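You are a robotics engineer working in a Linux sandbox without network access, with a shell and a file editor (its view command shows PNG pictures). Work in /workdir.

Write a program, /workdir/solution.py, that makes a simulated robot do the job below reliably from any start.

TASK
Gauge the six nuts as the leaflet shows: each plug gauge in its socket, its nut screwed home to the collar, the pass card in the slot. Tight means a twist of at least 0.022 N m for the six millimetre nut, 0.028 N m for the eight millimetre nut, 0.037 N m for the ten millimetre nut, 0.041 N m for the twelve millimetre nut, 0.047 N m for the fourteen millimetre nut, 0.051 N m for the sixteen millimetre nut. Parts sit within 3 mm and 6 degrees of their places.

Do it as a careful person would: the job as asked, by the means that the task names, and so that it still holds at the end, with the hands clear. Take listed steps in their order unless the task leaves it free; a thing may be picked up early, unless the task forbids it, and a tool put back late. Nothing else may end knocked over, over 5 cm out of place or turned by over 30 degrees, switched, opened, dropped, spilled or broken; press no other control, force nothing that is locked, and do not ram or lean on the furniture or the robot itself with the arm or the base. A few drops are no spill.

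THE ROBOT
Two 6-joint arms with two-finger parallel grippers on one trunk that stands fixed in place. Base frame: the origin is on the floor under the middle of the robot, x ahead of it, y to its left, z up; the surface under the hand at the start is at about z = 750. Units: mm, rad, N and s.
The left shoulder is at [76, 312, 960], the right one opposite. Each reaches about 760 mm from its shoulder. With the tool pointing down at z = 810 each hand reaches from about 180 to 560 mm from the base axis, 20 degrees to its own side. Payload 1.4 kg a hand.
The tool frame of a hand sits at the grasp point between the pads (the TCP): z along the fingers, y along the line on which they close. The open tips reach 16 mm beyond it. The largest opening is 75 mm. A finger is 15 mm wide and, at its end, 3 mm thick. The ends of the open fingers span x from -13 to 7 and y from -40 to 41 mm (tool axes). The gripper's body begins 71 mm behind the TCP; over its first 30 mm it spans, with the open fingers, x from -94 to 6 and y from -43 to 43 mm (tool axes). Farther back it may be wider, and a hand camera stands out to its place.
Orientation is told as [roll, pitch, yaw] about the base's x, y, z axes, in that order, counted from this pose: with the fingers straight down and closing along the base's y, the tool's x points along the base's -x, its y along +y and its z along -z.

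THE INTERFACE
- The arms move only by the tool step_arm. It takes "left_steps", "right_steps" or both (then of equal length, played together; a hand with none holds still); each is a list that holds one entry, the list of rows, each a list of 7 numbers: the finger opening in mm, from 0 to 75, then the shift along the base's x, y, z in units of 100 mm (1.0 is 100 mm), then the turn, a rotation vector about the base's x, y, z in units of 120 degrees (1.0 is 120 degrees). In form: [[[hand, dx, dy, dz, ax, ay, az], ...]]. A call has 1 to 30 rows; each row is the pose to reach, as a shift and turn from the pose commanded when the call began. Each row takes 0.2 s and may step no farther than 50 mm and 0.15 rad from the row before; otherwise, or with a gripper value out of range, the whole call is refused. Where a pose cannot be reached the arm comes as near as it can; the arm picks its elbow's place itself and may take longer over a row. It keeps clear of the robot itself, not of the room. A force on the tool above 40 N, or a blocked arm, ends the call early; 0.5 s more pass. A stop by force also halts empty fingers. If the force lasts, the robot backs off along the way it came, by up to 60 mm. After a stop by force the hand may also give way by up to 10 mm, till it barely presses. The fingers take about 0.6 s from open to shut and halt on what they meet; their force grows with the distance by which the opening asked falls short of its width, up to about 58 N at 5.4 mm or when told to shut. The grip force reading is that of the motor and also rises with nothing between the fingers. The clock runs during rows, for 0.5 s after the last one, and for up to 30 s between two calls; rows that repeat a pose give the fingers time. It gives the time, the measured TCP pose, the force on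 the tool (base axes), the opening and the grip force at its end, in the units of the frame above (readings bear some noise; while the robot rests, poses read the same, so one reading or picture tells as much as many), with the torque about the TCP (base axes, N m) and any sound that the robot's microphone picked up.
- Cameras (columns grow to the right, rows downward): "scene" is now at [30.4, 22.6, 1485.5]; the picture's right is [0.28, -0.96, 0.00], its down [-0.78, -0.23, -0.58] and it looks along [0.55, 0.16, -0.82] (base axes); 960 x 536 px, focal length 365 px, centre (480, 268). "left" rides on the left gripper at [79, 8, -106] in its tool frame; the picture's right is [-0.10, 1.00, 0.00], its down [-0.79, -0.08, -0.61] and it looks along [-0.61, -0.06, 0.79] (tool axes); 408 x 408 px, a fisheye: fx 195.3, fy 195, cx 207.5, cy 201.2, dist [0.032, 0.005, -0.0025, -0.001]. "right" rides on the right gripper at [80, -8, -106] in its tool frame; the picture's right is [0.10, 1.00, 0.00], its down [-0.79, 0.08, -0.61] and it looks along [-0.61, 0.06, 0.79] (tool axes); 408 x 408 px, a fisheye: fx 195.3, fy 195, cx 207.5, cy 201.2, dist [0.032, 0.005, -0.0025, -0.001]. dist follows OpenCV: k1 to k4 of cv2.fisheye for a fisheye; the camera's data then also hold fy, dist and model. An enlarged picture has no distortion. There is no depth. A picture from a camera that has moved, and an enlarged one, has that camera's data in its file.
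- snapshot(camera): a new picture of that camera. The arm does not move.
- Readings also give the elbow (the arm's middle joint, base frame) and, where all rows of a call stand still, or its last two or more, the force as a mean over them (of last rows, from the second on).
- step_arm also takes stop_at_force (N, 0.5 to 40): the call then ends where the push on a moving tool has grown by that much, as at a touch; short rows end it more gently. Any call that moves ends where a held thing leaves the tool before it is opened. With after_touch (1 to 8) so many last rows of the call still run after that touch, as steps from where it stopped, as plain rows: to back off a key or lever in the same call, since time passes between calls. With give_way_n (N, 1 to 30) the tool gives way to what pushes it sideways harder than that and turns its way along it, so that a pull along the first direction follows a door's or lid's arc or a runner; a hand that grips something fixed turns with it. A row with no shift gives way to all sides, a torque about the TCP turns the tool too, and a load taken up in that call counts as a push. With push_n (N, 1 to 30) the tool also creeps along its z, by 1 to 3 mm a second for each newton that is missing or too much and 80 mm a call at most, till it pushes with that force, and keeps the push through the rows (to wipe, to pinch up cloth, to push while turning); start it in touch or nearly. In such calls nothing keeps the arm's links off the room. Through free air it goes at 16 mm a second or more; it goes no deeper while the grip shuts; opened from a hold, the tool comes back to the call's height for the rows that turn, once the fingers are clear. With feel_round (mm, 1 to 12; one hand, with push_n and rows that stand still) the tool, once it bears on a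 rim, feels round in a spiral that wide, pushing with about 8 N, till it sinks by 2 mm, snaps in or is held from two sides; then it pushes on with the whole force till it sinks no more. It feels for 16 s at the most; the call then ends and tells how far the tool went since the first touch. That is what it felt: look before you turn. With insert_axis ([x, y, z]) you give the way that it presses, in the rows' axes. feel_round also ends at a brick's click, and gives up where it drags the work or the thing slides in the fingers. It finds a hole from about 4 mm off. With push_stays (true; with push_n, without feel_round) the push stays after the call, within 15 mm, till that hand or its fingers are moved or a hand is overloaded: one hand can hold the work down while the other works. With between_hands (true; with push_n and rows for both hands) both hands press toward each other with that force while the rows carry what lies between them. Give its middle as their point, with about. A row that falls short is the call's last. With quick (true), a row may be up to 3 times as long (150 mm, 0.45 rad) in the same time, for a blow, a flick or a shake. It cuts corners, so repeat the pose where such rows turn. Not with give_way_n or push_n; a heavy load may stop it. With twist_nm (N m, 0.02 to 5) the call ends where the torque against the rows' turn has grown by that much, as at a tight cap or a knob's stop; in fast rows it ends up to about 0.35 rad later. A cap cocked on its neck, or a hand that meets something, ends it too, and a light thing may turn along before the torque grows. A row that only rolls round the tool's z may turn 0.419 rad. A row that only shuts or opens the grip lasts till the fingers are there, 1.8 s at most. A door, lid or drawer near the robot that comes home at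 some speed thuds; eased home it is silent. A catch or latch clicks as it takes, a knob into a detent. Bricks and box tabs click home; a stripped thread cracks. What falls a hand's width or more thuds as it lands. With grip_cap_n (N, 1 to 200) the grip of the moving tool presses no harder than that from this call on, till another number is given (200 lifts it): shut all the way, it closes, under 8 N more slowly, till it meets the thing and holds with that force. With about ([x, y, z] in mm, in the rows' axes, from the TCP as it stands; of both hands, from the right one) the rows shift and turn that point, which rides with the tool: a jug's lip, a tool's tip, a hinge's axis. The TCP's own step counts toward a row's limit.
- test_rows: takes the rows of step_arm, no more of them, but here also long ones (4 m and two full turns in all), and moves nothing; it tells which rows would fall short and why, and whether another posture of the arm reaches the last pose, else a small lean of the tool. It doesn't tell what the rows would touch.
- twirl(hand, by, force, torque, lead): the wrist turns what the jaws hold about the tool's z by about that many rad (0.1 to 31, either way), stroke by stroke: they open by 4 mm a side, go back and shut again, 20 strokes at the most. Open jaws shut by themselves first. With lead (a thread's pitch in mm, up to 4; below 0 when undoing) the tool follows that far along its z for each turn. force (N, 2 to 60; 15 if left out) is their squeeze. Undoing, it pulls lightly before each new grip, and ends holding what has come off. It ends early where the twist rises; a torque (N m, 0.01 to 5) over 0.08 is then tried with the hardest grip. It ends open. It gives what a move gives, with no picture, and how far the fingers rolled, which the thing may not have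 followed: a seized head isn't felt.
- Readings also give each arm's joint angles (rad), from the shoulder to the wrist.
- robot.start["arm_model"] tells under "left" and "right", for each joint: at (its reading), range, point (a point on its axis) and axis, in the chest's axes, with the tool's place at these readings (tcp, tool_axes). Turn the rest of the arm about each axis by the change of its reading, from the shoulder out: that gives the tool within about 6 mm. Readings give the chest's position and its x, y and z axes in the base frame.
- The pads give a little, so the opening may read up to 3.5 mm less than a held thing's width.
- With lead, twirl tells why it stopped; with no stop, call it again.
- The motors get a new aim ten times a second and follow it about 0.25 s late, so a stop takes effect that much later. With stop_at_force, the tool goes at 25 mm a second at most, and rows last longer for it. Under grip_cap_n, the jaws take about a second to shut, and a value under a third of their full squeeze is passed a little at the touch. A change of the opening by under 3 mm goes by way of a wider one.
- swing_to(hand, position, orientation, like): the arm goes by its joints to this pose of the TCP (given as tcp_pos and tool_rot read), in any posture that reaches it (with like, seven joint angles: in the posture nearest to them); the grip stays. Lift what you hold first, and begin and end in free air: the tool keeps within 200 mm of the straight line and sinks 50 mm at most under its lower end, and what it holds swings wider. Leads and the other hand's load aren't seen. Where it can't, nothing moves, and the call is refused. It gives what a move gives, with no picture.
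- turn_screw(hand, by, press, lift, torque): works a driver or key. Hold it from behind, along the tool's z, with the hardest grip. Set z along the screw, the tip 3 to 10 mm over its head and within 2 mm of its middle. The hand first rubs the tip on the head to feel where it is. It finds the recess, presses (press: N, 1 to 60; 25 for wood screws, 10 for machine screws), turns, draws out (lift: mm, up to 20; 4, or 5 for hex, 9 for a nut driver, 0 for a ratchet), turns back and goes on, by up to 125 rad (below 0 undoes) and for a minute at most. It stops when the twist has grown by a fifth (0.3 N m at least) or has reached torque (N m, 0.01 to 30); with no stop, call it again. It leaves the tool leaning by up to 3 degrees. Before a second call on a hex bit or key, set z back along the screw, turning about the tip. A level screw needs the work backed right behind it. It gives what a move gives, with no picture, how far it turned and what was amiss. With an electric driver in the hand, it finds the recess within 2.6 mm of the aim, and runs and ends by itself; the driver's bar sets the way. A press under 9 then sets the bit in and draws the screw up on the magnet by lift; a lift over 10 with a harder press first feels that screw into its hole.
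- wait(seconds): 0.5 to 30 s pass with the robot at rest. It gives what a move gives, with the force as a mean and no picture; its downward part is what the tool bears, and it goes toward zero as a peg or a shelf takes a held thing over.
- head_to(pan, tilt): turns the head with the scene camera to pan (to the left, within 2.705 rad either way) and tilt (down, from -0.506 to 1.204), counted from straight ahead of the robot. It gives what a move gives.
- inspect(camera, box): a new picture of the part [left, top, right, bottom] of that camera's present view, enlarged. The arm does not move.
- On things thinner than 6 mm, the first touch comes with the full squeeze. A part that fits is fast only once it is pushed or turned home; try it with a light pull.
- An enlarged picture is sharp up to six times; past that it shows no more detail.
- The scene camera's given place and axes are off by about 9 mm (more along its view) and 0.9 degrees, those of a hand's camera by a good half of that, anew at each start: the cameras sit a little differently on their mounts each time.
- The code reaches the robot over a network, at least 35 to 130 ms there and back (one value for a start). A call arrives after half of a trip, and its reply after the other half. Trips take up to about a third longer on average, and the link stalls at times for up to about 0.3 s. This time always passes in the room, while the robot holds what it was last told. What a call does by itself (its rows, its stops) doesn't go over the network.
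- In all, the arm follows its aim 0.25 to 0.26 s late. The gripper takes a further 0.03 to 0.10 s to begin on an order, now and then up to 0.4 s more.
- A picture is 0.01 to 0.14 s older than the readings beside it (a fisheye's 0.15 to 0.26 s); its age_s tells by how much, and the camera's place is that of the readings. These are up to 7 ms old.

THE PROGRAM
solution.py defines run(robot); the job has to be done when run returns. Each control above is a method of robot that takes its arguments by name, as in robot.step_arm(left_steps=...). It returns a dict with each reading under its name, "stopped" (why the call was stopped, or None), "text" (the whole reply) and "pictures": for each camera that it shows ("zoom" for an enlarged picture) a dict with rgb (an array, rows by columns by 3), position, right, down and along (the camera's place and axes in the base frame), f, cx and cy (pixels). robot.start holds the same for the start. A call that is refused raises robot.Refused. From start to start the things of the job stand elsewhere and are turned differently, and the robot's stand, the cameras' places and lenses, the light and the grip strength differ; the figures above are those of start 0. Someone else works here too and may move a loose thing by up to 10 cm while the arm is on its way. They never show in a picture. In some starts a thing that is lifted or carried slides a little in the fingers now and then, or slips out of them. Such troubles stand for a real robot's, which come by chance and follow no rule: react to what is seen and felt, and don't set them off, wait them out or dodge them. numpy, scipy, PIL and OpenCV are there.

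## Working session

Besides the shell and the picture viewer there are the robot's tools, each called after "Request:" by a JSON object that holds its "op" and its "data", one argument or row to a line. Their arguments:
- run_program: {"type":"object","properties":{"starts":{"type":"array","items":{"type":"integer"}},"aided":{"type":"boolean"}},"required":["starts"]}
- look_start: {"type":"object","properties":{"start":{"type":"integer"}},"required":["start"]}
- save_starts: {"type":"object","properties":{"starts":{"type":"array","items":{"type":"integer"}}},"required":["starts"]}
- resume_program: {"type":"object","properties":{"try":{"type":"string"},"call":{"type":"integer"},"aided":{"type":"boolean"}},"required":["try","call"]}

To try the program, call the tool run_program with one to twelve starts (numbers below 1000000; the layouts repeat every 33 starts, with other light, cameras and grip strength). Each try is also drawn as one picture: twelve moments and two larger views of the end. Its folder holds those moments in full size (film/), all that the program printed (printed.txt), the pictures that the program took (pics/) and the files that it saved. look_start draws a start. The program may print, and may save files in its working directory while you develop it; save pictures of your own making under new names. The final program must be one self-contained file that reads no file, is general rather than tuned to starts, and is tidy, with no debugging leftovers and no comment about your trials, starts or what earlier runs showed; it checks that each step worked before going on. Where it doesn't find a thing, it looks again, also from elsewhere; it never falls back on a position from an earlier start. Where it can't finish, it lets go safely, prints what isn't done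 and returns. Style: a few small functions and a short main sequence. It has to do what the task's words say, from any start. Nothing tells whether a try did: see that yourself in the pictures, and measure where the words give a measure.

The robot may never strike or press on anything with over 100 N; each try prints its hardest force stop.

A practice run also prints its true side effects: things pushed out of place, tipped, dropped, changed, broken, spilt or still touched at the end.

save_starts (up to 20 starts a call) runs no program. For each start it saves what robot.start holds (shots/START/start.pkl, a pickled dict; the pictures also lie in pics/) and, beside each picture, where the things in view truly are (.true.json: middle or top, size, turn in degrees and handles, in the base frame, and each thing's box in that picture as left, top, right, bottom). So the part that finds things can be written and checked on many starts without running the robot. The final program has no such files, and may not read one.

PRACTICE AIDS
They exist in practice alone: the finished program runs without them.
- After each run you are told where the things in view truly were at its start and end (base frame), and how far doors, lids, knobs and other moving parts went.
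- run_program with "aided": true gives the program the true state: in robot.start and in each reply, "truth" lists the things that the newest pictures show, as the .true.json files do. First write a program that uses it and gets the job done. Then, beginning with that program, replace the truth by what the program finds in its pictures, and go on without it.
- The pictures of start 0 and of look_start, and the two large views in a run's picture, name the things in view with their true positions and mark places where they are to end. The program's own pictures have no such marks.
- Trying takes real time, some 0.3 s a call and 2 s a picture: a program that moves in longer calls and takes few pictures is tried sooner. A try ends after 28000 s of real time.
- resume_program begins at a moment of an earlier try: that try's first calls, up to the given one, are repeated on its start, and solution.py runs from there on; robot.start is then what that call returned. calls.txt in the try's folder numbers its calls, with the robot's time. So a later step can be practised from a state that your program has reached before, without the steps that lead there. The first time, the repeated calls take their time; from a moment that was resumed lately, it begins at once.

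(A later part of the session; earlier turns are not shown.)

```bash
cd /workdir/dev; cat p4_survey.py p6_plan.py p7b_raise.py p9_main.py
```

```text
# ---------------------------------------------------------------- finding the things from the head

class Trouble(Exception):
    """A step did not work."""


class Blocked(Trouble):
    """A part cannot be got at for now."""


ON_TABLE = (5, 5, 0, 0, 0, .05)
IN_HOLE = (.7, .7, 0, .012, .012, .05)
BENCH_GREEN, BENCH_EDGE = (35, 110, 90), 220
HEAD_POSES = ((-.12, 1.0), (-.3, .92), (.05, 1.08))
LOOKS = {"fixture": ((220, 130), (140, 140, 140), FIXTURE_TOP),
         "holder": ((110, 220), (215, 160, 100), HOLDER_TOP),
         "tray": ((146, 206), (235, 230, 220), 12)}


def top_view(view, height, step):
    """The bench as seen from straight above, with the x and y of each pixel."""
    grid = np.stack(np.meshgrid(np.arange(130., 830, step), np.arange(-750., 550, step), indexing="ij"), -1)
    points = np.dstack([grid, np.full(grid.shape[:2], TABLE + height)])
    pixels = view.pixels(points)
    return np.where(view.inside(pixels)[..., None], view.colours(pixels), np.float32(BENCH_GREEN)), grid


def likeness(image, colour):
    """How much each pixel looks like that colour, and unlike the bench."""
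    green = image[..., 1] - np.maximum(image[..., 0], image[..., 2] * .9)
    bench = cv2.GaussianBlur(np.float32(green > .08 * image[..., 1]), (0, 0), 1)
    tint = unit(image + 1) - unit(np.float32(colour))
    return np.exp(-(tint ** 2).sum(2) / .03) * np.minimum(image.mean(2) / np.mean(colour) * 1.6, 1) * (1 - bench)


def mean_over(values, mask):
    return cv2.filter2D(np.float32(values), -1, np.float32(mask / mask.sum()))


def likely_places(view, name, step=4):
    """Poses at which a slab of the thing's size and colour stands out with a sharp outline, best first."""
    (width, length), colour, height = LOOKS[name]
    image, grid = top_view(view, height, step)
    alike, slopes = likeness(image, colour), np.stack(np.gradient(image, axis=(0, 1)), -1)
    offsets = np.stack(np.meshgrid(*[np.arange(-36., 37) * step] * 2, indexing="ij"), -1)
    scores = []
    for angle in np.arange(0, 180, 5) * DEG:
        axes = spin(angle)[:2, :2]
        beyond = np.abs(offsets @ axes) - (width / 2, length / 2)
        across = ((slopes @ np.float32(axes)) ** 2).sum(2)
        sharp = cv2.dilate(across / (across.sum(2, keepdims=True) + 144), np.ones((3, 3)))
        sides = (np.abs(beyond) < 2.1) & (beyond[..., ::-1] < 0)
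        outline = sum(mean_over(sharp[..., k], sides[..., k]) for k in (0, 1))
        outside = beyond.max(2)
        scores.append(outline + mean_over(alike, outside < 0) - .7 * mean_over(alike, (outside > 0) & (outside < 20)))
    score, angles, places = np.max(scores, 0) * (grid[..., 0] > BENCH_EDGE), np.argmax(scores, 0) * 5 * DEG, []
    for _ in range(8):
        best = np.unravel_index(score.argmax(), score.shape)
        places.append(pose((*grid[best], TABLE), (0, 0, angles[best])))
        score[norm(grid - grid[best], axis=2) < 60] = 0
    return places


class Bench:
    """What stands where. The head camera's view of the bench sets the frame for everything."""

    def __init__(self, robot):
        self.robot, self.correction = robot, np.eye(4)
        self.fixture, self.holder, self.tray, self.card = make_fixture(), make_holder(), make_tray(), make_card()
        self.gauges = {size: make_gauge(size) for size in SIZES}
        self.nuts = {size: make_nut(size) for size in SIZES}
        self.holes = {self.card: CARD_HOLE, **{self.gauges[size]: HOLES[size] for size in SIZES}}
        self.sockets = {self.card: SLOT, **{self.gauges[size]: SOCKETS[size] for size in SIZES}}
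        self.in_holder, self.on_tray = list(self.holes), list(self.nuts.values())
        self.bases = (self.fixture, self.holder, self.tray)
        self.parts = self.in_holder + self.on_tray
        self.things = [*self.bases, *self.parts]
        self.fitted, self.wide = [], None
        self.fallen = {}  # each fallen part, with the head's view of it

    def group(self, base):
        """The base and the parts that stand still on it."""
        return [base, *{self.holder: self.in_holder, self.tray: self.on_tray}.get(base, ())]

    def base_near(self, place):
        beyond = [np.abs((inv(base.pose) @ place)[:2, 3]) - base.corners[:, :2].max(0) for base in self.bases]
        return self.bases[np.max(beyond, 1).argmin()]

    def take(self, part):
        self.fallen.pop(part, None)
        for group in (self.in_holder, self.on_tray):
            if part in group:
                group.remove(part)

    def hole(self, part):
        return self.holder.pose @ pose((*self.holes[part], HOLE_FLOOR))

    def socket(self, part):
        return self.fixture.pose @ pose((*self.sockets[part], SOCKET_FLOOR))

    def view(self, reply, name):
        view = View(reply["pictures"][name])
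        view.pose = view.pose @ self.correction
        return view

    def look(self, pan, tilt):
        self.robot.head_to(pan=pan, tilt=tilt)
        self.wide = self.view(self.robot.snapshot(camera="scene"), "scene")

    def close_up(self, points):
        pixels = self.wide.pixels(points)
        low, high = (np.clip(p, 0, self.wide.size) for p in (pixels.min(0) - 6, pixels.max(0) + 6))
        if (high - low).min() < 5:
            raise Trouble("a thing lies outside the head camera's view")
        return self.view(self.robot.inspect(camera="scene", box=[*map(float, low), *map(float, high)]), "zoom")

    def put(self, base, place):
        base.pose = place
        if base is self.holder:
            for part in self.in_holder:
                part.pose = None if place is None else self.hole(part)

    def find(self, base):
        """Find the fixture, the holder or the tray. Returns a close view of it."""
        (width, length), before = LOOKS[base.name][0], base.pose
        for place in likely_places(self.wide, base.name):
            view = self.close_up(apply(place, prism(rectangle(width, length, 0), 70)))
            trials = []
            for way_round in (place, place @ spin(np.pi)):
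                self.put(base, way_round)
                group = [base, *self.in_holder] if base is self.holder else [base]
                move = search(view, group, self.things, base.pose, (5, 5, 5, 0, 0, .05), (6, 4, 3, 2))
                self.put(base, move @ base.pose)
                align([view], {base: (3, 3, 10, .02, .02, .03)}, self.things)
                self.put(base, base.pose)
                quality = np.mean([agreement([view], body, self.things)[0] for body in [base] + group])
                trials.append((quality, base.pose))
            quality, found = max(trials, key=lambda trial: trial[0])
            if quality > .5:
                eye, top = view.pose[:3, 3], found[:3, 3]
                on_table = eye + (top - eye) * (TABLE - eye[2]) / (top[2] - eye[2])
                self.put(base, pose(on_table, (0, 0, heading_of(found))))
                return view
        self.put(base, before)
        raise Trouble(f"the {base.name} was not found")

    def survey(self):
        """Find everything, and level the head camera by the things that stand on the bench."""
        views = [self.find(base) for base in self.bases]
        before, loose = views[0].pose, dict.fromkeys(self.bases, (20, 20, 0, 0, 0, .03))
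        align(views, loose, self.things, (9, 9, 9, .015, .015, .015), (12, 8, 5, 3, 2))
        self.correction = self.correction @ inv(before) @ views[0].pose
        self.find_parts(*views[1:])

    def review(self, held):
        """Find the loose things again, and any part that has dropped."""
        loose, self.fallen = [part for part in self.parts if part not in self.fitted + held], {}
        for part in loose:
            if part.pose is not None:
                part.trail, part.pose = [part.middle()], None
        views = [self.find(base) for base in (self.holder, self.tray)]
        align(views, dict.fromkeys((self.holder, self.tray), ON_TABLE), self.things)
        for part in loose:
            if part not in self.in_holder + self.on_tray:
                self.regroup(part)
        self.find_parts(*views)
        for part in reversed(loose):
            if part.pose is None or part in self.on_tray and sureness(views[1:], part, self.things) < .8:
                self.trace(part)

    def regroup(self, part):
        """See whether a dropped part stands at its goal, or where it came from."""
        if part in self.holes:
            if not self.stands_at(part, self.socket(part), self.fitted):
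                self.stands_at(part, self.hole(part), self.in_holder)
        else:
            gauge = self.gauges[part.size]
            if gauge in self.fitted:
                self.stands_at(part, gauge.pose @ up(gauge.length - PITCH[part.size]), self.fitted)
            if part.pose is None:
                self.on_tray.append(part)

    def trace(self, part):
        """Seek a gauge or nut along its trail. It counts as fallen if it fits well, and better than where it stood."""
        believed, trail = part.pose, np.array(part.trail or [self.tray.middle()])[:, :2]
        for near in np.linspace(trail[0], trail[-1], int(norm(trail[-1] - trail[0]) / 100) + 1):
            view = self.close_up(prism(rectangle(240, 240, TABLE, near), 50))
            standing = 0 if believed is None else sureness([view], part, self.things)
            if part.size and seek(view, part, near, self.things, self.bases) > max(standing + .15, .7):
                self.take(part)
                self.fallen[part] = view
                return
            part.pose = believed

    def stands_at(self, part, place, group):
        """If the part is seen there, at whatever angle, it joins the group."""
        view, trials = self.close_up(apply(place, prism(rectangle(90, 90, 0), 90))), []
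        for angle in np.arange(4 if part.ways == 6 else 1) * 15 * DEG:
            part.pose = place @ spin(angle)
            align([view], {part: (1, 1, .5, .03, .03, .15)}, self.things, reaches=(5, 3, 2))
            trials.append((agreement([view], part, self.things)[0], part.pose))
        quality, found = max(trials, key=lambda trial: trial[0])
        part.pose = None
        if quality > .6:
            part.pose = found
            group.append(part)
        return part.pose is not None

    def find_parts(self, holder_view, tray_view):
        self.put(self.holder, self.holder.pose)
        if self.in_holder:
            align([holder_view], dict.fromkeys(self.in_holder, IN_HOLE), self.things, reaches=(4, 2.5, 2))
        trials = self.standing_nuts(tray_view)
        if not self.sort_nuts(trials):
            for corner in rectangle(170, 210, 0):
                quarter = apply(self.tray.pose, corner + prism(rectangle(190, 230, 0), 50))
                trials += self.standing_nuts(self.close_up(quarter))
            self.sort_nuts(trials)

    def standing_nuts(self, view):
        """Fit each loose nut to each dark bore over the tray or the bench."""
        eye, grey, trials = view.pose[:3, 3], view.image.mean(2), []
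        dark = np.uint8(grey < .42 * cv2.dilate(grey, np.ones((25, 25))))
        _, _, boxes, centres = cv2.connectedComponentsWithStats(cv2.morphologyEx(dark, cv2.MORPH_OPEN, np.ones((3, 3))))
        others = [thing for thing in self.things if thing not in self.on_tray]
        for (_, _, width, _, _), centre in zip(boxes[1:], centres[1:]):
            ray = view.pose[:3, :3] @ (*((centre - view.centre) / view.focal), 1)
            for nut, floor in product(self.on_tray, (TRAY_FLOOR, 0)):
                depth = (TABLE + floor + nut.length - eye[2]) / ray[2]
                foot = eye + ray * depth - (0, 0, nut.length)
                on_tray = (np.abs(apply(inv(self.tray.pose), foot)[:2]) < (70, 100)).all()
                if .6 < width * depth / view.focal / nut.size < 1.5 and on_tray == (floor > 0):
                    for angle in np.arange(4) * 15 * DEG:
                        nut.pose = pose(foot, (0, 0, angle))
                        align([view], {nut: (1.5, 1.5, 0, 0, 0, .2)}, others, reaches=(4, 2.5, 2))
                        trials.append((sureness([view], nut, others), nut, nut.pose, view))
        return trials

    def sort_nuts(self, trials):
        """Give each loose nut the place that it fits best. Returns whether all have one."""
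        found = {}
        for quality, nut, place, view in sorted(trials, key=lambda trial: -trial[0]):
            top = self.wide.pixels(apply(place, (0, 0, nut.length)))
            if quality > .45 and nut not in found and all(norm(top - other[1]) > 2.5 for other in found.values()):
                found[nut] = place, top, view
        for nut in self.on_tray:
            nut.pose = found[nut][0] if nut in found else None
        for nut, (_, _, view) in found.items():
            align([view], {nut: (1, 1, 0, 0, 0, .1)}, self.things, reaches=(3, 2, 2))
        return len(found) == len(self.on_tray)

    def extent(self):
        return np.vstack([apply(base.pose, base.corners) for base in self.bases])

    def obstacles(self, *apart_from):
        """The things in the way, with a wall to their right, where boxes stand."""
        wall = make_wall(600, 200, pose((600, self.extent()[:, 1].min() - 140, TABLE)))
        return [thing for thing in self.things if thing not in apart_from and thing.pose is not None] + [wall]


# ---------------------------------------------------------------- choosing grips

CRUISE = TABLE + 145


def cloud(corners, step=7):
    """Points all over a convex solid."""
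    hull = ConvexHull(corners)
    points = [a + (b - a) * u + (c - a) * v for a, b, c in np.array(corners, float)[hull.simplices]
              for n in [int(max(norm(b - a), norm(c - a), norm(c - b)) / step) + 1]
              for u in np.arange(n + 1) / n for v in np.arange(n + 1) / n if u + v < 1.001]
    return np.array(points)[np.unique(np.round(np.array(points) / (.7 * step)), axis=0, return_index=True)[1]]


def block(low, high):
    return np.array([(x, y, z) for x in (low[0], high[0]) for y in (low[1], high[1]) for z in (low[2], high[2])])


FINGER_CORNERS = make_finger(1).corners
FINGER_CLOUD = np.vstack([FINGER_CORNERS, cloud(FINGER_CORNERS[:8], 4), cloud(FINGER_CORNERS[8:], 9)])
PALM_CLOUD = np.vstack([cloud(block((-94, -55, -150), (12, 55, -71)), 14),
                        cloud(block((-90, -45, -220), (0, 45, -150)), 20)])
CAMERA_CLOUD = cloud(block((-16, -16, -28), (16, 16, 2)))


def clearance(arm, tool, opening, things, graze=0):
    """The room round the open hand. The fingers may graze so many mm of what is under them."""
    finger = FINGER_CLOUD + (0, opening / 2, 0)
    points = np.vstack([apply(up(graze) @ tool, np.vstack([finger, finger * (1, -1, 1)])),
                        apply(tool, PALM_CLOUD), apply(tool @ arm.camera, CAMERA_CLOUD)])
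    return min(points[:, 2].min() - TABLE, *(distance(points, thing) for thing in things))


def reach_margin(arm, tool):
    """How far the joints are from their ends. A nearly straight elbow has little travel left in it."""
    joints = arm.joints_for(tool)
    return min(((joints - LOWEST) * (1, 1, .5, 1, 1, 1)).min(), (HIGHEST - joints).min())


def grip_on(height, lean, aside=0):
    """The tool's pose in the frame of an upright part, holding it at that height."""
    return hand_pose((-aside, 0, height), 0, lean) @ pose(-GRIP)


# two grips on opposite halves of the card, leaning so far that the hands stay apart
GIVING, TAKING = grip_on(41, 53 * DEG, 13), grip_on(53, 53 * DEG, 11)


def bearing(arm, place):
    """How far the place's heading is from pointing away from the arm's shoulder."""
    return wrap(heading_of(place) - np.arctan2(place[1, 3] - 300 * arm.side, place[0, 3] - 60))


def ease(arm, part, grip, places, things, sweep=(0,)):
    """The best of these poses of the part to have the hand at, with a merit in mm of room."""
    merits = []
    for place in places:
        tools = [place @ spin(angle) @ grip for angle in sweep]
        merit = 70 * min(reach_margin(arm, at) for tool in tools for at in (tool, up(40) @ tool))
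        if merit > -8:
            merit = min(merit, 12, *(clearance(arm, tool, open_width(part, len(sweep) > 1), things) for tool in tools))
        merits.append(merit - 1.5 * abs(bearing(arm, place)))
    return max(merits), places[np.argmax(merits)]


def aloft(arm, tool):
    """A pose within reach above this one, at which the hand and its load pass over everything."""
    load = apply(arm.in_hand, arm.held.corners) if arm.held else FINGER_CLOUD
    outward = apply(spin(arm.joints_for(tool)[0]), (0, -1, 0))
    for lean in np.arange(0, .8, .05):
        raised = pose(tool[:3, 3], lean * outward) @ pose(-tool[:3, 3]) @ tool
        raised = up(CRUISE - apply(raised, load)[:, 2].min()) @ raised
        if reach_margin(arm, raised) > .08:
            break
    return raised


def open_width(part, turning=False):
    return part.width * 1.16 + 11 if turning else part.width + 10


def grip_options(arms, bench, part, heights, targets, sweep=(0,), mate=None):
    """Best first: the merit, the arm, the grip, and which way round to take the part and to put it down."""
    things = bench.obstacles(part, mate)
    sources, options = ways_round(part.pose, part.ways), []
    # the card keeps its face to the front
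    pairings = [([a], [b]) for a, b in zip(sources, targets)] if part is bench.card else [(sources, targets)]
    leans = np.arange(-20 if part is bench.card else 20, 70, 4) * DEG
    for arm, lean, height, (starts, ends) in product(arms, leans, heights, pairings):
        grip = grip_on(height, lean, 11 * np.sin(lean) * (part is bench.card))
        taking, source = ease(arm, part, grip, starts, things)
        if taking > -5:
            putting, target = ease(arm, part, grip, ends, things, sweep)
            merit = min(taking, putting) + .1 * (taking + putting) - 3 * abs(lean - .4) - .1 * abs(height - heights[0])
            options.append((merit, arm, grip, source, target))
    return sorted((option for option in options if option[0] > -3), key=lambda option: -option[0])


# ---------------------------------------------------------------- standing a toppled part up again

ROOM = 2.5  # mm that the hand needs round it


def room_at(arm, part, tool, things):
    reach = 70 * min(reach_margin(arm, at) for at in (tool, up(40) @ tool)) if tool[2, 2] < -.35 else 0
    return min(reach, clearance(arm, tool, open_width(part), things, 3)) if reach > ROOM else reach


def passable(arm, *tools):
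    """Whether the wrist can follow the turns on a round trip over these poses."""
    stops = [gateway(arm), *(aloft(arm, tool) for tool in tools), gateway(arm)]
    return all(reach_margin(arm, at) > 0 for leg in zip(stops, stops[1:]) for at in between(*leg))


def toppled_grips(arms, part, things):
    """Best first: the merit, the arm, the grip from above across flats or corners, and the part's way round."""
    options, span = [], min(part.length, HEX_LENGTH)
    for source, turn, lean in product(alike(part), (0, 30 * DEG), np.arange(-150, 151, 5) * DEG):
        if (source @ spin(turn) @ grip_on(0, lean))[2, 2] < -.7:
            for arm, share in product(arms, (.25, .55, .85)):
                grip = spin(turn) @ grip_on(share * span, lean, np.sign(lean) * (12.5 - part.width / 2))
                tool = source @ grip
                merit = room_at(arm, part, tool, things)
                if merit > ROOM:
                    merit += .2 * room_at(arm, part, up(10) @ tool, things) - 2 * tool[2, 2] - 2 * abs(share - .6)
                    options.append((merit, arm, grip, source))
    return sorted(options, key=lambda option: -option[0])


def free_spot(bench, things):
    """The place on the bench in front of the fixture that has the most room."""
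    spots = [bench.fixture.pose @ pose((u, -140, 0)) for u in (0, -45, 45)]
    return max(spots, key=lambda spot: min(distance(apply(spot, ngon(30, 5)), thing) for thing in things))


def raising_options(arms, bench, part):
    """The moves that stand the part on a free spot; then those that lay it there with its top as far towards the
    robot as can be, for that is how it has to lie to be stood up."""
    leaflet = make_wall(200, 1400, pose((bench.extent()[:, 0].max() + 120, 0, TABLE), (0, .25, 0)))
    things = bench.obstacles(part) + [leaflet]
    spot, grips = free_spot(bench, things), toppled_grips(arms, part, things)
    lying = pose((0, 0, part.width / 2), (0, np.pi / 2, 0)) @ up(-part.length / 2)
    for places in [[spot]] + [[spot @ spin((285 + way * off) * DEG) @ lying for way in (-1, 1)] for off in (15, 45, 90)]:
        targets = [way for place in places for way in ways_round(place, 12)]
        for merit, arm, grip, source in grips:
            rooms = [room_at(arm, part, way @ grip, things) + .1 * reach_margin(arm, way @ grip) for way in targets]
            target = targets[np.argmax(rooms)]
            if max(rooms) > ROOM and passable(arm, source @ grip, target @ grip):
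                yield merit, arm, grip, source, target


def stand_up(arms, bench, part):
    for _ in range(4):
        if part not in bench.fallen or not part.toppled():
            return
        arm, place = take_up(arms, bench, part, lambda: raising_options(arms, bench, part))
        put_down(arm, bench, place)
        take_stock(arms, bench)
    raise Trouble(f"the {part.name} does not stay upright")


# ---------------------------------------------------------------- the job

GAUGE_ORDER, NUT_ORDER = (16, 14, 12, 10, 8, 6), (12, 14, 16, 6, 8, 10)
GAUGE_GRIPS, CARD_GRIPS = (46, 52), (50, 53)  # the heights at which they may be held


def set_up(arms, bench):
    """Clear the head's view, and find the things."""
    for arm in arms:
        arm.go(resting(arm), opening=50)
        arm.calibrate()
    for head in HEAD_POSES:
        bench.look(*head)
        try:
            return bench.survey()
        except Trouble as trouble:
            print("Mishap:", trouble)
    raise Trouble("the things were not found on the bench")


def take_bearings(arms, bench, fixture):
    """Let each arm find itself over the fixture."""
    middle = apply(fixture.pose, (0, 0, FIXTURE_TOP))
    for arm in arms:
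        toward = middle - (60, 300 * arm.side, middle[2])
        travel(arm, hand_pose(middle - 90 * unit(toward), np.arctan2(toward[1], toward[0]), .35))
        sight(arm, bench, fixture, middle + (0, 0, 30))
        park(arm)


def fetch(arms, bench, part, heights, targets, sweep=(0,), mate=None):
    """Have the part in a hand. Returns the arm and the best of the targets."""
    for arm in arms:
        if arm.held is part:
            merit, target = ease(arm, part, inv(arm.in_hand), targets, bench.obstacles(part, mate), sweep)
            if merit > -6 or part is bench.card:
                return arm, target
            put_back(arm, bench)
            raise Trouble(f"the {part.name} needs another grip")
    return take_up(arms, bench, part, lambda: grip_options(arms, bench, part, heights, targets, sweep, mate), sweep)


def seat_gauge(arms, bench, gauge):
    if gauge not in bench.fitted:
        arm, target = fetch(arms, bench, gauge, GAUGE_GRIPS, ways_round(bench.socket(gauge), 6))
        insert(arm, bench, target)


def slot_places(arm, bench):
    """The card in its slot, either way round. At the end of the arm's reach it leans a little towards the robot."""
    slot = bench.socket(bench.card)
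    elbow = arm.joints_for(slot @ spin(np.pi) @ TAKING)[2]
    lean = np.interp(elbow, (.9, 1.1), (3 * DEG, 0))
    return ways_round(pose(slot[:3, 3], (0, -lean, 0)) @ spin(heading_of(slot)), 2)


def seat_card(arms, bench, card):
    """Where neither arm reaches both the holder and the slot with ease, the left passes the card to the right."""
    left, right = arms
    targets = slot_places(right, bench)
    if card in bench.in_holder:
        direct = max([option[0] for option in grip_options(arms, bench, card, CARD_GRIPS, targets)], default=-3)
        if direct < min(2, ease(left, card, GIVING, [card.pose], bench.obstacles(card))[0]):
            park(right)
            hover(left, bench, card, GIVING, open_width(card))
            pick(left, bench, card, GIVING)
    if left.held and ease(left, card, inv(left.in_hand), targets, bench.obstacles(card))[0] < -3:
        hand_over(left, right, bench)
    if card not in bench.fitted:
        arm, target = fetch(arms, bench, card, CARD_GRIPS, targets)
        insert(arm, bench, target)


def screw_on(arms, bench, nut):
    gauge, sweep = bench.gauges[nut.size], (-SWEEP, 0, SWEEP)
    height, targets = max(.6 * nut.length, 15), ways_round(gauge.pose @ up(COLLAR_TOP), 24)
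    if nut not in bench.fitted:
        arm, target = fetch(arms, bench, nut, (height, height + 3, height + 6), targets, sweep, gauge)
        start_thread(arm, bench, gauge, heading_of(target))
    arm, grip, target = choose_grip(arms, nut, grip_options(arms, bench, nut, (height,), targets, sweep, gauge), sweep)
    screw_home(arm, bench, nut, grip, heading_of(target))
    centre_gauge(arm, bench, nut, grip, heading_of(target))
    rise(arm, 25)


def persist(arms, bench, step, parts):
    """Do the step with the first of the parts that can be got at, and return that part.
    After a mishap, take stock and take the step up anew."""
    skipped = 0
    for attempt in range(5 + len(parts)):
        part = parts[skipped % len(parts)]
        try:
            if attempt:
                take_stock(arms, bench, HEAD_POSES[attempt // 2 % len(HEAD_POSES)])
            stand_up(arms, bench, part)
            step(arms, bench, part)
            return part
        except (Trouble, bench.robot.Refused) as trouble:
            print("Mishap:", trouble)
            skipped += attempt > 0 and isinstance(trouble, Blocked)
    raise Trouble(f"gave up at the {parts[0].name}")


def stand_down(arms, bench):
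    """End with empty hands, clear of everything."""
    for arm in reversed(arms):
        for move in (withdraw, lambda arm: put_back(arm, bench), withdraw):
            try:
                move(arm)
            except (Trouble, bench.robot.Refused) as trouble:
                print("Mishap:", trouble)


def run(robot):
    bench, arms = Bench(robot), [Arm(robot, "left"), Arm(robot, "right")]
    steps = {seat_gauge: [bench.gauges[size] for size in GAUGE_ORDER],
             screw_on: [bench.nuts[size] for size in NUT_ORDER], seat_card: [bench.card]}
    try:
        set_up(arms, bench)
        persist(arms, bench, take_bearings, [bench.fixture])
        for step, parts in steps.items():
            while parts:
                parts.remove(persist(arms, bench, step, parts))
    except (Trouble, robot.Refused) as trouble:
        print("Stopped:", trouble)
    stand_down(arms, bench)
    undone = [part.name for parts in steps.values() for part in parts]
    print("Not done: " + ", ".join(undone) if undone else "All six nuts are gauged.")
```

```bash
cd /workdir/dev; cat p5_arm.py p7_work.py p8_nuts.py
```

```text
# ---------------------------------------------------------------- the arms

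DOWN = np.diag([-1., 1, -1, 1])
LOWEST = np.array([-2.5, -1.536, .55, -1.536, -1.536, -2.059])
HIGHEST = np.array([2.5, 2.059, 3.054, 1.536, 1.536, 2.059])
USUAL = np.array([0, .5, 1.6, .4, 0, 0])
WRIST = np.array([-44, 0, -166.3])
BENCH_CENTRE = pose((450, 0, 820))
BASE_PLAY = .12 * DEG
GRIP = np.array([1., 0, 7])


def hand_pose(point, heading, lean):
    """The fingers point down, and lean out towards the heading."""
    return pose(point, (0, 0, heading)) @ pose(turn=(0, -lean, 0)) @ DOWN


def tool_of(side, joints):
    yaw, shoulder, elbow, pitch, sway, roll = joints
    return (pose((60, 300 * side, 960), (0, 0, yaw)) @ pose((20, 0, 0), (0, shoulder, 0))
            @ pose((0, 0, 264), (0, elbow - np.pi / 2, 0)) @ pose((245, 0, 60), (0, pitch - np.pi / 2, 0))
            @ pose((0, 0, -74), (sway, 0, 0)) @ spin(roll) @ DOWN @ pose(-WRIST))


def corner_angle(a, b, opposite):
    return np.arccos(np.clip((a ** 2 + b ** 2 - opposite ** 2) / (2 * a * b), -1, 1))


def joints_of(side, tool):
    x, y, z = apply(tool, WRIST) - (60, 300 * side, 960)
    yaw = np.arctan2(y, x)
    R = spin(-yaw) @ tool @ DOWN
    pitch, sway, roll = np.arctan2(R[0, 2], R[2, 2]), -np.arcsin(R[1, 2]), np.arctan2(R[1, 0], R[1, 1])
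    out, rise = np.hypot(x, y) - 20 + 74 * np.sin(pitch), z + 74 * np.cos(pitch)
    span, upper, fore = np.hypot(out, rise), 264, 252.24
    shoulder = np.arctan2(out, rise) - corner_angle(upper, span, fore)
    elbow = np.pi + np.arctan2(60, 245) - corner_angle(upper, fore, span)
    return np.array([yaw, shoulder, elbow, pitch + np.pi - shoulder - elbow, sway, roll])


def between(start, end):
    """Poses after the start, up to the end, that gather speed and lose it gently."""
    shift, swing = end[:3, 3] - start[:3, 3], as_vector(end @ inv(start))[3:]
    size = max(norm(shift) / 22, norm(swing) / .085)
    count = int(size + min(size, 1.5)) + 1
    return [pose(start[:3, 3] + shift * share, swing * share) @ pose(-start[:3, 3]) @ start
            for share in .5 - .5 * np.cos(np.pi * np.arange(1, count + 1) / count)]


class Arm:
    """An arm that learns from its camera how far the hand truly is from where the motors read it."""

    def __init__(self, robot, name):
        self.robot, self.name, self.side = robot, name, 1 if name == "left" else -1
        self.fingers = [make_finger(1), make_finger(-1)]
        self.mount, self.opening, self.held, self.in_hand = np.eye(4), 75, None, None
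        self.errors = np.zeros(21)  # joint zeros, joint gains, the base's pose, the tool's shift
        self.doubt = np.diag(np.r_[.012, .012, .02, [.04] * 3, [.01] * 6, [9] * 3, .004, .004, .01, [2] * 3] ** 2)
        self.play, self.travel, self.joints, self.parked = 0, 0, None, True
        self.take(robot.start)
        self.aim, self.goal, self.trim = self.read, self.tool, np.zeros(6)
        self.lens = View(robot.start["pictures"][name])
        self.camera = inv(self.read) @ self.lens.pose

    def take(self, reply):
        self.gap = reply[f"{self.name}_finger_gap"]
        turn = Rotation.from_euler("xyz", reply[f"{self.name}_tool_rot"]).as_rotvec()
        self.read = pose(reply[f"{self.name}_tcp_pos"], turn) @ DOWN
        self.pass_through(joints_of(self.side, self.read))
        self.update()

    def pass_through(self, joints):
        if self.joints is not None:
            self.play = np.clip(self.play - (joints - self.joints)[0], -BASE_PLAY, BASE_PLAY)
            self.travel += norm((joints - self.joints) * (500, 500, 400, 250, 200, 100))
        self.joints = joints

    def update(self):
        self.tool = self.true_tool(self.errors)
        for finger, side in zip(self.fingers, (1, -1)):
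            finger.pose = self.tool @ pose((0, side * self.gap / 2, 0))
        if self.held:
            self.held.pose = self.tool @ self.in_hand

    def true_tool(self, errors):
        joints = self.joints + errors[:6] + errors[6:12] * (self.joints - USUAL) + np.eye(6)[0] * self.play
        return BENCH_CENTRE @ nudge(errors[12:18]) @ inv(BENCH_CENTRE) @ tool_of(self.side, joints) @ pose(errors[18:])

    def joints_for(self, tool):
        """The readings at which the tool will truly be there."""
        errors = self.errors
        tool = BENCH_CENTRE @ inv(BENCH_CENTRE @ nudge(errors[12:18])) @ tool @ pose(-errors[18:])
        return USUAL + (joints_of(self.side, tool) - errors[:6] - USUAL) / (1 + errors[6:12])

    def learn(self, seen, limit):
        """Kalman update of the errors by a seen pose of the tool, unless it is too unlikely."""
        self.doubt[12:18, 12:18] += np.diag([.06] * 3 + [1.2e-4] * 3) ** 2 * (self.travel + 10)
        noise, prior, self.travel = np.diag([.2] * 3 + [.002] * 3) ** 2, self.errors, 0
        for _ in range(3):
            misfit = [as_vector(inv(seen) @ self.true_tool(self.errors + step)) for step in np.eye(22, 21) * 1e-4]
            J = (np.array(misfit[:-1]) - misfit[-1]).T / 1e-4
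            expected = J @ self.doubt @ J.T + noise
            if misfit[-1] @ inv(expected + 30 * noise) @ misfit[-1] > limit ** 2:
                return False
            gain = self.doubt @ J.T @ inv(expected)
            self.errors = prior - gain @ (misfit[-1] + J @ (prior - self.errors))
        self.doubt -= gain @ J @ self.doubt
        self.update()
        return True

    def rest(self):
        """Wait till the arm has stopped swaying."""
        for _ in range(8):
            before = self.read
            self.take(self.robot.wait(seconds=.5))
            if apart(before, self.read, 130) < .5:
                break

    def view(self, point, half):
        """An enlarged picture from the hand's camera, of so many pixels each side of the point."""
        ray = apply(inv(self.tool @ self.mount @ self.camera), point)
        angle = np.arctan2(norm(ray[:2]), ray[2])
        middle = unit(ray[:2]) * angle * (1 + .032 * angle ** 2) * self.lens.focal + self.lens.centre
        middle = np.clip(middle, half, self.lens.size - half)
        reply = self.robot.inspect(camera=self.name, box=[*map(float, middle - half), *map(float, middle + half)])
        view = View(reply["pictures"]["zoom"])
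        view.on_hand = self.mount @ inv(self.read) @ view.pose
        view.pose = self.tool @ view.on_hand
        return view

    def calibrate(self):
        """Find how the camera sits on the hand from the half open fingers."""
        for opening, turn in ((50, 0), (58, .4), (44, -.4)):
            self.go(self.tool @ spin(turn), opening=opening)
            self.rest()
            view = self.view(apply(self.tool, (-10, 0, -15)), 70)
            view.image = 255 * (view.image / 255) ** .6
            move = search(view, self.fingers, [], view.pose, (3, 3, 8, .005, .005, .005), (12, 6, 3, 2))
            view.pose = inv(move) @ view.pose
            align([view], dict.fromkeys(self.fingers), [], (3, 3, 7, .004, .004, .004))
            if min(agreement([view], finger, [])[0] for finger in self.fingers) > .7:
                self.mount = inv(self.tool) @ view.pose @ inv(view.on_hand) @ self.mount
                return
        raise Trouble(f"the {self.name} camera does not show its fingers")

    def row(self, aim, opening):
        return [float(opening), *(aim - self.aim)[:3, 3] / 100, *as_vector(aim @ inv(self.aim))[3:] / (120 * DEG)]

    def can_follow(self, path):
        rows = [self.row(tool_of(self.side, self.joints_for(tool)), self.opening) for tool in path]
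        return "short" not in self.robot.test_rows(**{f"{self.name}_steps": [rows]})["text"]

    def follow(self, path, opening=None, **options):
        """Move the tool through these true poses, one a row."""
        openings = np.broadcast_to(self.opening if opening is None else opening, len(path))
        targets = np.array([self.joints_for(tool) for tool in path])
        play, yaw = self.play, self.joints[0] + self.play
        for target in targets:
            play, yaw = np.clip(play - 3 * (target[0] - yaw), -BASE_PLAY, BASE_PLAY), target[0]
            target[0] -= play
        for first in range(0, len(path), 30):
            aims = [tool_of(self.side, target + self.trim) for target in targets[first:first + 30]]
            rows = [self.row(aim, width) for aim, width in zip(aims, openings[first:])]
            reply = self.robot.step_arm(**{f"{self.name}_steps": [rows]}, **options)
            for target in targets[first:first + 30]:
                if abs(target[0] - targets[-1, 0]) > .01:
                    self.pass_through(target)
            self.take(reply)
            self.aim, self.goal, self.opening = aims[-1], path[-1], rows[-1][0]
            if reply["stopped"] or "out of reach" in reply["text"]:
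                self.aim, self.trim = self.read, np.zeros(6)
                raise Trouble(f"the {self.name} arm fell short ({reply['stopped'] or 'out of reach'})")

    def go(self, *goals, opening=None):
        path = [self.tool]
        for goal in goals:
            path += between(path[-1], goal)
        self.follow(path[1:] + path[-1:], opening)

    def grip(self, opening, force=20):
        self.take(self.robot.step_arm(**{f"{self.name}_steps": [[[opening] + [0] * 6] * 3]}, grip_cap_n=force))
        self.opening = opening

    def hold(self, part):
        """The jaws have centred the part between them and turned its faces or corners to them."""
        self.held, self.in_hand = part, inv(self.tool) @ part.pose
        across = max((way[:3, 1] for way in ways_round(self.in_hand, 12)), key=lambda axis: axis[1])
        self.in_hand = pose(turn=np.cross(across, (0, 1, 0))) @ self.in_hand
        self.in_hand[1, 3] = 0
        part.pivot = apply(inv(self.in_hand), GRIP)[2]

    def loaded(self):
        return self.gap > self.held.width - 2

    def check_load(self):
        if self.held and not self.loaded():
            raise Trouble(f"the {self.held.name} has slipped out")

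    def steer(self, goal, share=.8):
        """Offset the next commands by a share of what the soft joints miss the goal by."""
        self.trim = np.clip(self.trim + share * (self.joints_for(goal) - self.joints), -.028, .028)

    def settle(self, goal, within):
        """Go there and correct for sag and friction."""
        for _ in range(7):
            self.go(goal)
            if apart(goal, self.tool, 60) < within:
                break
            self.steer(goal)


# ---------------------------------------------------------------- seeing from the hand

IN_HAND = (.5, .7, 1, .004, .012, .002)
SLID = (2, .7, 8, .004, .02, .002)
IN_SOCKET = (.3, .3, .5, .012, .012, .08)
ON_STUD = (.15, .15, 1, 0, 0, .1)
ALONG_STUD = (.2, .2, 1.2, 0, 0, .3)
TURNED = (1.5, 1.5, 0, 0, 0, .3)
SHIFTED = (1.5, 1.5, 1.5, .005, .005, .005)
EDGE_ON = (0, 3, 3, .015, .01, .015)


def refit(views, part, others, spread, wider=None):
    """Fit the part to the views; also seek it within the wider spread. Returns how well it fits."""
    before = part.pose
    align(views, {part: spread}, others, reaches=(5, 3, 2))
    quality, found = agreement(views, part, others)[0], part.pose
    if wider and quality < .93:
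        part.pose = before
        part.pose = search(views[-1], [part], others, before @ up(part.pivot), wider) @ before
        align(views, {part: np.minimum(wider, np.multiply(spread, 3))}, others, reaches=(5, 3, 2))
        rival = agreement(views, part, others)[0]
        if rival > quality + .045 + .008 * apart(before @ up(part.pivot), part.pose @ up(part.pivot), 0):
            return rival
    part.pose = found
    return quality


def refit_from(starts, views, part, others, spread, wider=None):
    """Fit the part from each of these poses, and keep the best. Returns how well it fits."""
    fits = []
    for start in starts:
        part.pose = start
        fits.append((refit(views, part, others, spread, wider), part.pose))
    quality, part.pose = max(fits, key=lambda fit: fit[0])
    return quality


def refit_on_stud(views, bench, nut, others, wider=None):
    """Fit a nut's gauge, anywhere in the play of its socket; then the nut, near the height it is believed at,
    else anywhere on the stud. Returns how well the nut fits."""
    gauge = bench.gauges[nut.size]
    believed, heading = height_on(gauge, nut), heading_of(nut.pose)
    starts = [gauge.pose @ spin(out_of_square(bench, gauge) + angle * DEG) for angle in (0, -5, 5)]
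    refit_from(starts, views, gauge, others, IN_SOCKET)
    for heights in ([believed], np.linspace(COLLAR_TOP, gauge.length, 6)):
        starts = [gauge.pose @ up(height) @ spin(heading - heading_of(gauge.pose)) for height in heights]
        quality = refit_from(starts, views, nut, others, ON_STUD, wider)
        if quality > .5 and COLLAR_TOP - 1.5 < height_on(gauge, nut) < gauge.length + 1.5:
            return quality
    return 0


def out_of_square(bench, gauge):
    """The turn that would set the gauge square in its socket."""
    return wrap(heading_of(bench.fixture.pose) - heading_of(gauge.pose), 60 * DEG)


def height_on(gauge, nut):
    return apply(inv(gauge.pose), nut.pose[:3, 3])[2]


def locate(views, bench, base, others, tool):
    """Where the views of the base put the tool, which is believed to be near this pose, and how well they fit."""
    anchors, trials = [thing for thing in bench.group(base) if thing.pose is not None], []
    for doubt in (0, 1, 1, 1.7, 1.7):
        views[0].pose = tool @ views[0].on_hand
        if doubt:
            move = search(views[0], anchors, others, tool, doubt * np.repeat((6, .025), 3), (5 + doubt, 4, 3, 2))
            views[0].pose = inv(move) @ views[0].pose
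        align(views[:1], dict.fromkeys(anchors), others, (6, 6, 6, .04, .04, .04), (10, 6, 4))
        views[1].pose = views[0].pose @ inv(views[0].on_hand) @ views[1].on_hand
        align(views, dict.fromkeys(anchors), others, (3, 3, 3, .02, .02, .02), (5, 3, 2))
        trials.append((agreement(views, base, others)[0], views[0].pose @ inv(views[0].on_hand)))
        quality, seen = max(trials, key=lambda trial: trial[0])
        if quality > .9 or quality > .75 and sum(apart(seen, other) < 1.5 for _, other in trials) > 1:
            break
    return seen, quality


def sight(arm, bench, base, point):
    """Correct the arm by two pictures of the base around the point, check its load, and return the pictures."""
    arm.rest()
    views, others = [arm.view(point - (0, 0, 45), 105), arm.view(point, 60)], bench.things + arm.fingers
    if base and agreement(views, base, others)[1] > 25:
        seen, quality = locate(views, bench, base, others, arm.tool)
        if quality < .6 or not arm.learn(seen, np.inf if base is bench.fixture else 6):
            raise Trouble(f"the {base.name} is not where it was")
    for view in views:
        view.pose = arm.tool @ view.on_hand
    if arm.held:
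        if refit(views, arm.held, others, IN_HAND, SLID) < .5:
            raise Trouble(f"the {arm.held.name} is not in the hand")
        arm.in_hand = inv(arm.tool) @ arm.held.pose
    return views


# ---------------------------------------------------------------- moving things

def resting(arm):
    return hand_pose((190, 480 * arm.side, 1000), 0, 0)


def gateway(arm):
    return hand_pose((300, 300 * arm.side, 1000), 0, .3)


def travel(arm, goal, opening=None):
    """Pass over everything to a place above the goal."""
    arm.go(gateway(arm) if arm.parked else aloft(arm, arm.tool), aloft(arm, goal), opening=opening)
    arm.parked = False
    arm.check_load()


def park(*arms):
    for arm in arms:
        if not arm.parked:
            arm.go(aloft(arm, arm.tool), gateway(arm), resting(arm))
            arm.parked = True


def rise(arm, height):
    """Go straight up, in steps that are steered."""
    start = arm.tool
    for step in np.minimum(np.arange(9, height + 45, 9), height):
        arm.go(up(step) @ start)
        arm.steer(up(step) @ start, .6)
        if arm.tool[2, 3] - start[2, 3] > height - 2:
            break


def lower(arm, goal, clear, press=12):
    """Go straight down to the goal, steering while more than `clear` above it, or till the arm's spring
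    is pressed in by `press` mm. Returns how far above the goal the tool has stopped."""
    aim = height = arm.tool[2, 3] - goal[2, 3]
    while height > .5 and height - aim < press:
        if height > clear:
            arm.steer(up(height) @ goal)
        step = 2 if abs(height - clear) < 6 else 4
        arm.follow([up(aim - step * share) @ goal for share in (.5, 1)])
        aim, height = aim - step, arm.tool[2, 3] - goal[2, 3]
    return height


def choose_grip(arms, part, options, sweep=(0,)):
    """The first of the options with which the arm keeps clear of the robot itself. The other arm is put away."""
    for _, arm, grip, source, target in options:
        park(*(other for other in arms if other is not arm or part.toppled()))
        tools = [pose((-8, 0, -4)) @ place @ grip for place in [source] + [target @ spin(angle) for angle in sweep]]
        if arm.can_follow([gateway(arm), *(at for tool in tools for at in (aloft(arm, tool), tool))]):
            part.pose = source
            return arm, grip, target
    raise Blocked(f"there is no room to move the {part.name}")


def look_at(arm, bench, part, from_aloft=False):
    """See just where the part stands. Close to a fallen one, the camera may be too low to make out a base."""
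    base = bench.base_near(part.pose) if from_aloft or part not in bench.fallen else None
    views, others = sight(arm, bench, base, apply(part.pose, (0, 0, .6 * part.length))), bench.things + arm.fingers
    if part in bench.fitted:
        quality = refit_on_stud(views, bench, part, others)
    elif part in bench.in_holder:
        quality = refit(views, part, others, IN_HOLE)
    elif part in bench.on_tray:
        quality = refit(views, part, others, ON_TABLE, TURNED if from_aloft else None)
    elif from_aloft:
        quality = refit_fallen(views, bench.fallen[part], part, others, bench.bases)
    else:
        quality = refit(views, part, others, SHIFTED, SHIFTED)
    if quality < .5:
        raise (Blocked if part in bench.fallen else Trouble)(f"the {part.name} is not where it was")


def hover(arm, bench, part, grip, opening):
    """Look at the part from above its grip. Returns whether it stands as it was believed to."""
    believed = part.pose
    travel(arm, part.pose @ grip, opening)
    look_at(arm, bench, part, from_aloft=True)
    return apart(believed, part.pose, 30) < 5.5


def descend(arm, bench, part, grip):
    """Bring the open fingers round the part, looking at it again on the way."""
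    arm.settle(up(40) @ part.pose @ grip, 2)
    look_at(arm, bench, part)
    arm.go(up(12) @ part.pose @ grip)
    arm.steer(up(12) @ part.pose @ grip)
    arm.settle(part.pose @ grip, 1.2)


def close_on(arm, part, force):
    """Grip the flats; a toppled part may also be held by its corners."""
    arm.grip(0, force)
    if not -1.5 <= arm.gap - part.width <= 1.5 + .16 * part.width * part.toppled():
        raise Trouble(f"the {part.name} was not gripped squarely")


def pick(arm, bench, part, grip):
    descend(arm, bench, part, grip)
    close_on(arm, part, 60 if part in bench.holes else 25)
    bench.take(part)
    part.origin, part.trail = part.pose, [part.middle()]
    arm.hold(part)
    rise(arm, 35)
    arm.check_load()


def take_up(arms, bench, part, plan, sweep=(0,)):
    """Pick the part by the plan's best grip, planning anew if it looks different from close by."""
    if part.pose is None:
        raise Blocked(f"the {part.name} was not found")
    for _ in range(3):
        arm, grip, target = choose_grip(arms, part, plan(), sweep)
        if hover(arm, bench, part, grip, open_width(part)):
            pick(arm, bench, part, grip)
            return arm, target
    raise Trouble(f"the flats of the {part.name} are not seen clearly")


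def release(arm):
    """Let the spring of the arm relax, then open the hand."""
    part, arm.held = arm.held, None
    part.pivot = 0
    arm.follow([arm.tool] * 2)
    arm.grip(open_width(part))


def hand_over(giver, taker, bench):
    """Pass the card on in the air between the arms."""
    card, meeting = giver.held, pose((350, 0, CRUISE), (0, 0, -giver.side * np.pi / 2))
    travel(giver, meeting @ inv(giver.in_hand))
    giver.settle(meeting @ inv(giver.in_hand), 2)
    sight(giver, bench, None, apply(card.pose, (0, 0, 35)))
    card.pose, taker.parked = card.pose @ spin(np.pi), False
    taker.go(gateway(taker), card.pose @ TAKING @ up(-80), opening=22)
    for back in (45, 25):
        taker.settle(card.pose @ TAKING @ up(-back), 2)
        views = sight(taker, bench, None, apply(card.pose, (0, 0, 35)))
        if refit(views, card, giver.fingers + taker.fingers, EDGE_ON, EDGE_ON) < .5:
            raise Trouble("the card is not seen by the other hand")
    taker.settle(card.pose @ TAKING, 1.2)
    close_on(taker, card, 60)
    release(giver)
    taker.hold(card)
    giver.go(giver.tool @ up(-70), gateway(giver), resting(giver))
    giver.parked = True


def insert(arm, bench, place):
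    """Lower the held gauge or card into its socket or slot; where it meets the rim, try a little to one side."""
    part, depth = arm.held, FIXTURE_TOP - SOCKET_FLOOR
    point = apply(place, (0, 0, depth + 35))
    travel(arm, place @ inv(arm.in_hand))
    sight(arm, bench, bench.fixture, apply(part.pose, (0, 0, 15)))
    for aside in ((0, 0, 0), (2, 0, 0), (-2, 0, 0), (0, 1.5, 0), (0, -1.5, 0), (4, 0, 0), (-4, 0, 0)):
        arm.settle(up(depth + 14) @ place @ inv(arm.in_hand), 2)
        sight(arm, bench, bench.fixture, point)
        goal = place @ pose(aside) @ inv(arm.in_hand)
        arm.settle(up(depth + 8) @ goal, 1.2)
        if lower(arm, goal, depth + 1) < depth / 2:
            break
        rise(arm, depth + 14 + (place - part.pose)[2, 3])
    else:
        raise Trouble(f"the {part.name} does not go in")
    release(arm)
    part.pose = place = pose(place[:3, 3], (0, 0, heading_of(place)))
    rise(arm, 30)
    views = sight(arm, bench, bench.fixture, point)
    quality = refit(views, part, bench.things + arm.fingers, IN_SOCKET)
    if quality < .5 or norm(as_vector(inv(place) @ part.pose) * (1, 1, 1, 30, 30, 10)) > 3:
        part.lose()
        raise Trouble(f"the {part.name} is not seated")
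    bench.fitted.append(part)


def put_down(arm, bench, place, base=None):
    """Lower the held part till it rests there, and let go."""
    travel(arm, place @ inv(arm.in_hand))
    arm.settle(up(35) @ place @ inv(arm.in_hand), 2)
    with suppress(Trouble):
        sight(arm, bench, base, arm.held.middle())
    lower(arm, up(-3) @ place @ inv(arm.in_hand), HOLDER_TOP - HOLE_FLOOR + 4, 8)
    release(arm)


def put_back(arm, bench):
    if arm.held:
        put_down(arm, bench, arm.held.origin, bench.base_near(arm.held.origin))


def withdraw(arm):
    """Get clear, keeping a part that is still in the hand."""
    if arm.held and not arm.loaded():
        arm.held.lose()
        arm.held = None
    if not arm.parked:
        arm.follow([arm.tool] * 2)
        if not arm.held:
            arm.grip(min(arm.gap + 10, 75))
        with suppress(Trouble):
            rise(arm, np.clip(CRUISE - arm.tool[2, 3], 0, 40))
        park(arm)


def take_stock(arms, bench, head=HEAD_POSES[0]):
    """Clear the head's view and look at the bench again."""
    for arm in reversed(arms):
        withdraw(arm)
    bench.look(*head)
    bench.review([arm.held for arm in arms])


# ---------------------------------------------------------------- screwing the nuts on

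SWEEP = 30 * DEG
FINGER_TIGHT = 12  # N of grip; the jaws ride up the flats at more than twice the twist that is asked for


def on_stud(gauge, height, heading):
    return pose(apply(gauge.pose, (0, 0, height)), (0, 0, heading))


def look_at_stud(arm, bench, gauge):
    return sight(arm, bench, bench.fixture, apply(gauge.pose, (0, 0, gauge.length)))


def is_caught(arm, bench, gauge):
    """Pull lightly: a nut that is in the thread takes the gauge along."""
    standing, start = gauge.pose, arm.tool
    rise(arm, 6)
    views = look_at_stud(arm, bench, gauge)
    fits = []
    for lift in (0, arm.tool[2, 3] - start[2, 3]):
        gauge.pose = up(lift) @ standing
        fits.append(refit(views, gauge, bench.things + arm.fingers, (.5, .5, 1, .015, .015, .06)))
    gauge.pose = standing
    if fits[1] > fits[0]:
        lower(arm, start, np.inf, 8)
    return fits[1] > fits[0]


def start_thread(arm, bench, gauge, heading):
    """Set the held nut on the stud, and turn it under a light push till the thread has caught."""
    nut = arm.held

    def hand(height, turn):
        return on_stud(gauge, gauge.length + height, heading + turn) @ inv(arm.in_hand)

    travel(arm, hand(0, SWEEP))
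    sight(arm, bench, bench.fixture, nut.pose[:3, 3])
    for _ in range(5):
        arm.settle(hand(12, SWEEP), 2)
        refit(look_at_stud(arm, bench, gauge), gauge, bench.things + arm.fingers, IN_SOCKET)
        arm.settle(hand(5, SWEEP), 1)
        lower(arm, hand(-3, SWEEP), 3.5, 11)
        pressed = (arm.goal - hand(0, SWEEP))[2, 3]
        arm.follow([hand(pressed, turn) for turn in np.linspace(SWEEP, -SWEEP, 9)])
        if is_caught(arm, bench, gauge):
            release(arm)
            bench.fitted.append(nut)
            thread_left(arm, bench, gauge, nut)
            return rise(arm, 25)
        arm.go(hand(12, -SWEEP))
    raise Trouble(f"the {nut.name} does not catch the thread")


def thread_left(arm, bench, gauge, nut):
    """How far the nut is from the collar."""
    if refit_on_stud(look_at_stud(arm, bench, gauge), bench, nut, bench.things + arm.fingers, ALONG_STUD) < .5:
        raise Trouble(f"the {nut.name} is not on its gauge")
    return height_on(gauge, nut) - COLLAR_TOP


def stroke(arm, nut, arc, careful):
    """Swing the open hand back and turn the nut on by a sixth. Returns whether it forced the jaws apart."""
    arm.follow(between(arm.goal, arc[0]) + arc, open_width(nut, True))
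    arm.steer(arc[-1], .5)
    if not careful:
        arm.follow(arc[-1:] * 2 + arc[::-1], 0, grip_cap_n=FINGER_TIGHT)
        return False
    arm.grip(0, FINGER_TIGHT)
    narrowest = arm.gap
    for first in range(len(arc) - 2, 0, -2):
        arm.follow([arc[first], arc[first - 1]])
        if arm.gap - narrowest > .05 * nut.width:
            return True
        narrowest = min(narrowest, arm.gap)
    return False


def flats_from(heading, nut, lowest):
    """The turn from that heading, not below the lowest, at which the jaws are square to the nut's flats."""
    return (heading_of(nut.pose) - heading - lowest) % (2 * SWEEP) + lowest


def screw_home(arm, bench, nut, grip, heading):
    """Run the nut down to the collar, slowly at the last, till it has twice refused to turn there."""
    gauge, advance, refusals = bench.gauges[nut.size], PITCH[nut.size] / 6, 0
    end_of_stroke = spin(heading - SWEEP - heading_of(nut.pose)) @ grip
    hover(arm, bench, nut, end_of_stroke, open_width(nut, True))
    descend(arm, bench, nut, end_of_stroke)
    left = thread_left(arm, bench, gauge, nut)
    for _ in range(14):
        quick = 0 if refusals else int(np.clip((left - .5) / advance, 0, 12))
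        for start in [min(flats_from(heading, nut, -.3), SWEEP)] + [SWEEP] * ((quick or 6) - 1):
            turns = np.linspace(-SWEEP, start, 9)
            arc = [on_stud(gauge, COLLAR_TOP + max(left, 0), heading + turn) @ grip for turn in turns]
            tight = stroke(arm, nut, arc, not quick)
            if tight:
                break
            left -= advance
        arm.grip(open_width(nut, True))
        nut.pose = on_stud(gauge, COLLAR_TOP + max(left, 0), heading_of(arm.tool @ inv(grip)))
        left = thread_left(arm, bench, gauge, nut)
        refusals = refusals + 1 if tight and left < .8 else 0
        if refusals == 2:
            return
    raise Trouble(f"the {nut.name} did not come tight at the collar")


def centre_gauge(arm, bench, nut, grip, heading):
    """Tightening has turned the gauge through the play of its socket: ease it back, together with its nut."""
    gauge = bench.gauges[nut.size]
    for allowed in (2.5, 2.5, 3.5, 5):
        off = out_of_square(bench, gauge)
        if abs(off) < allowed * DEG:
            return
        square = heading + flats_from(heading, nut, -SWEEP - off / 2)
        arm.settle(on_stud(gauge, COLLAR_TOP, square) @ grip, 1.2)
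        arm.grip(0, FINGER_TIGHT / 2)
        arm.go(on_stud(gauge, COLLAR_TOP, square + off) @ grip)
        arm.grip(open_width(nut, True))
        nut.pose = nut.pose @ spin(off / 2)
        thread_left(arm, bench, gauge, nut)
    raise Trouble(f"the {gauge.name} does not stand square in its socket")
```

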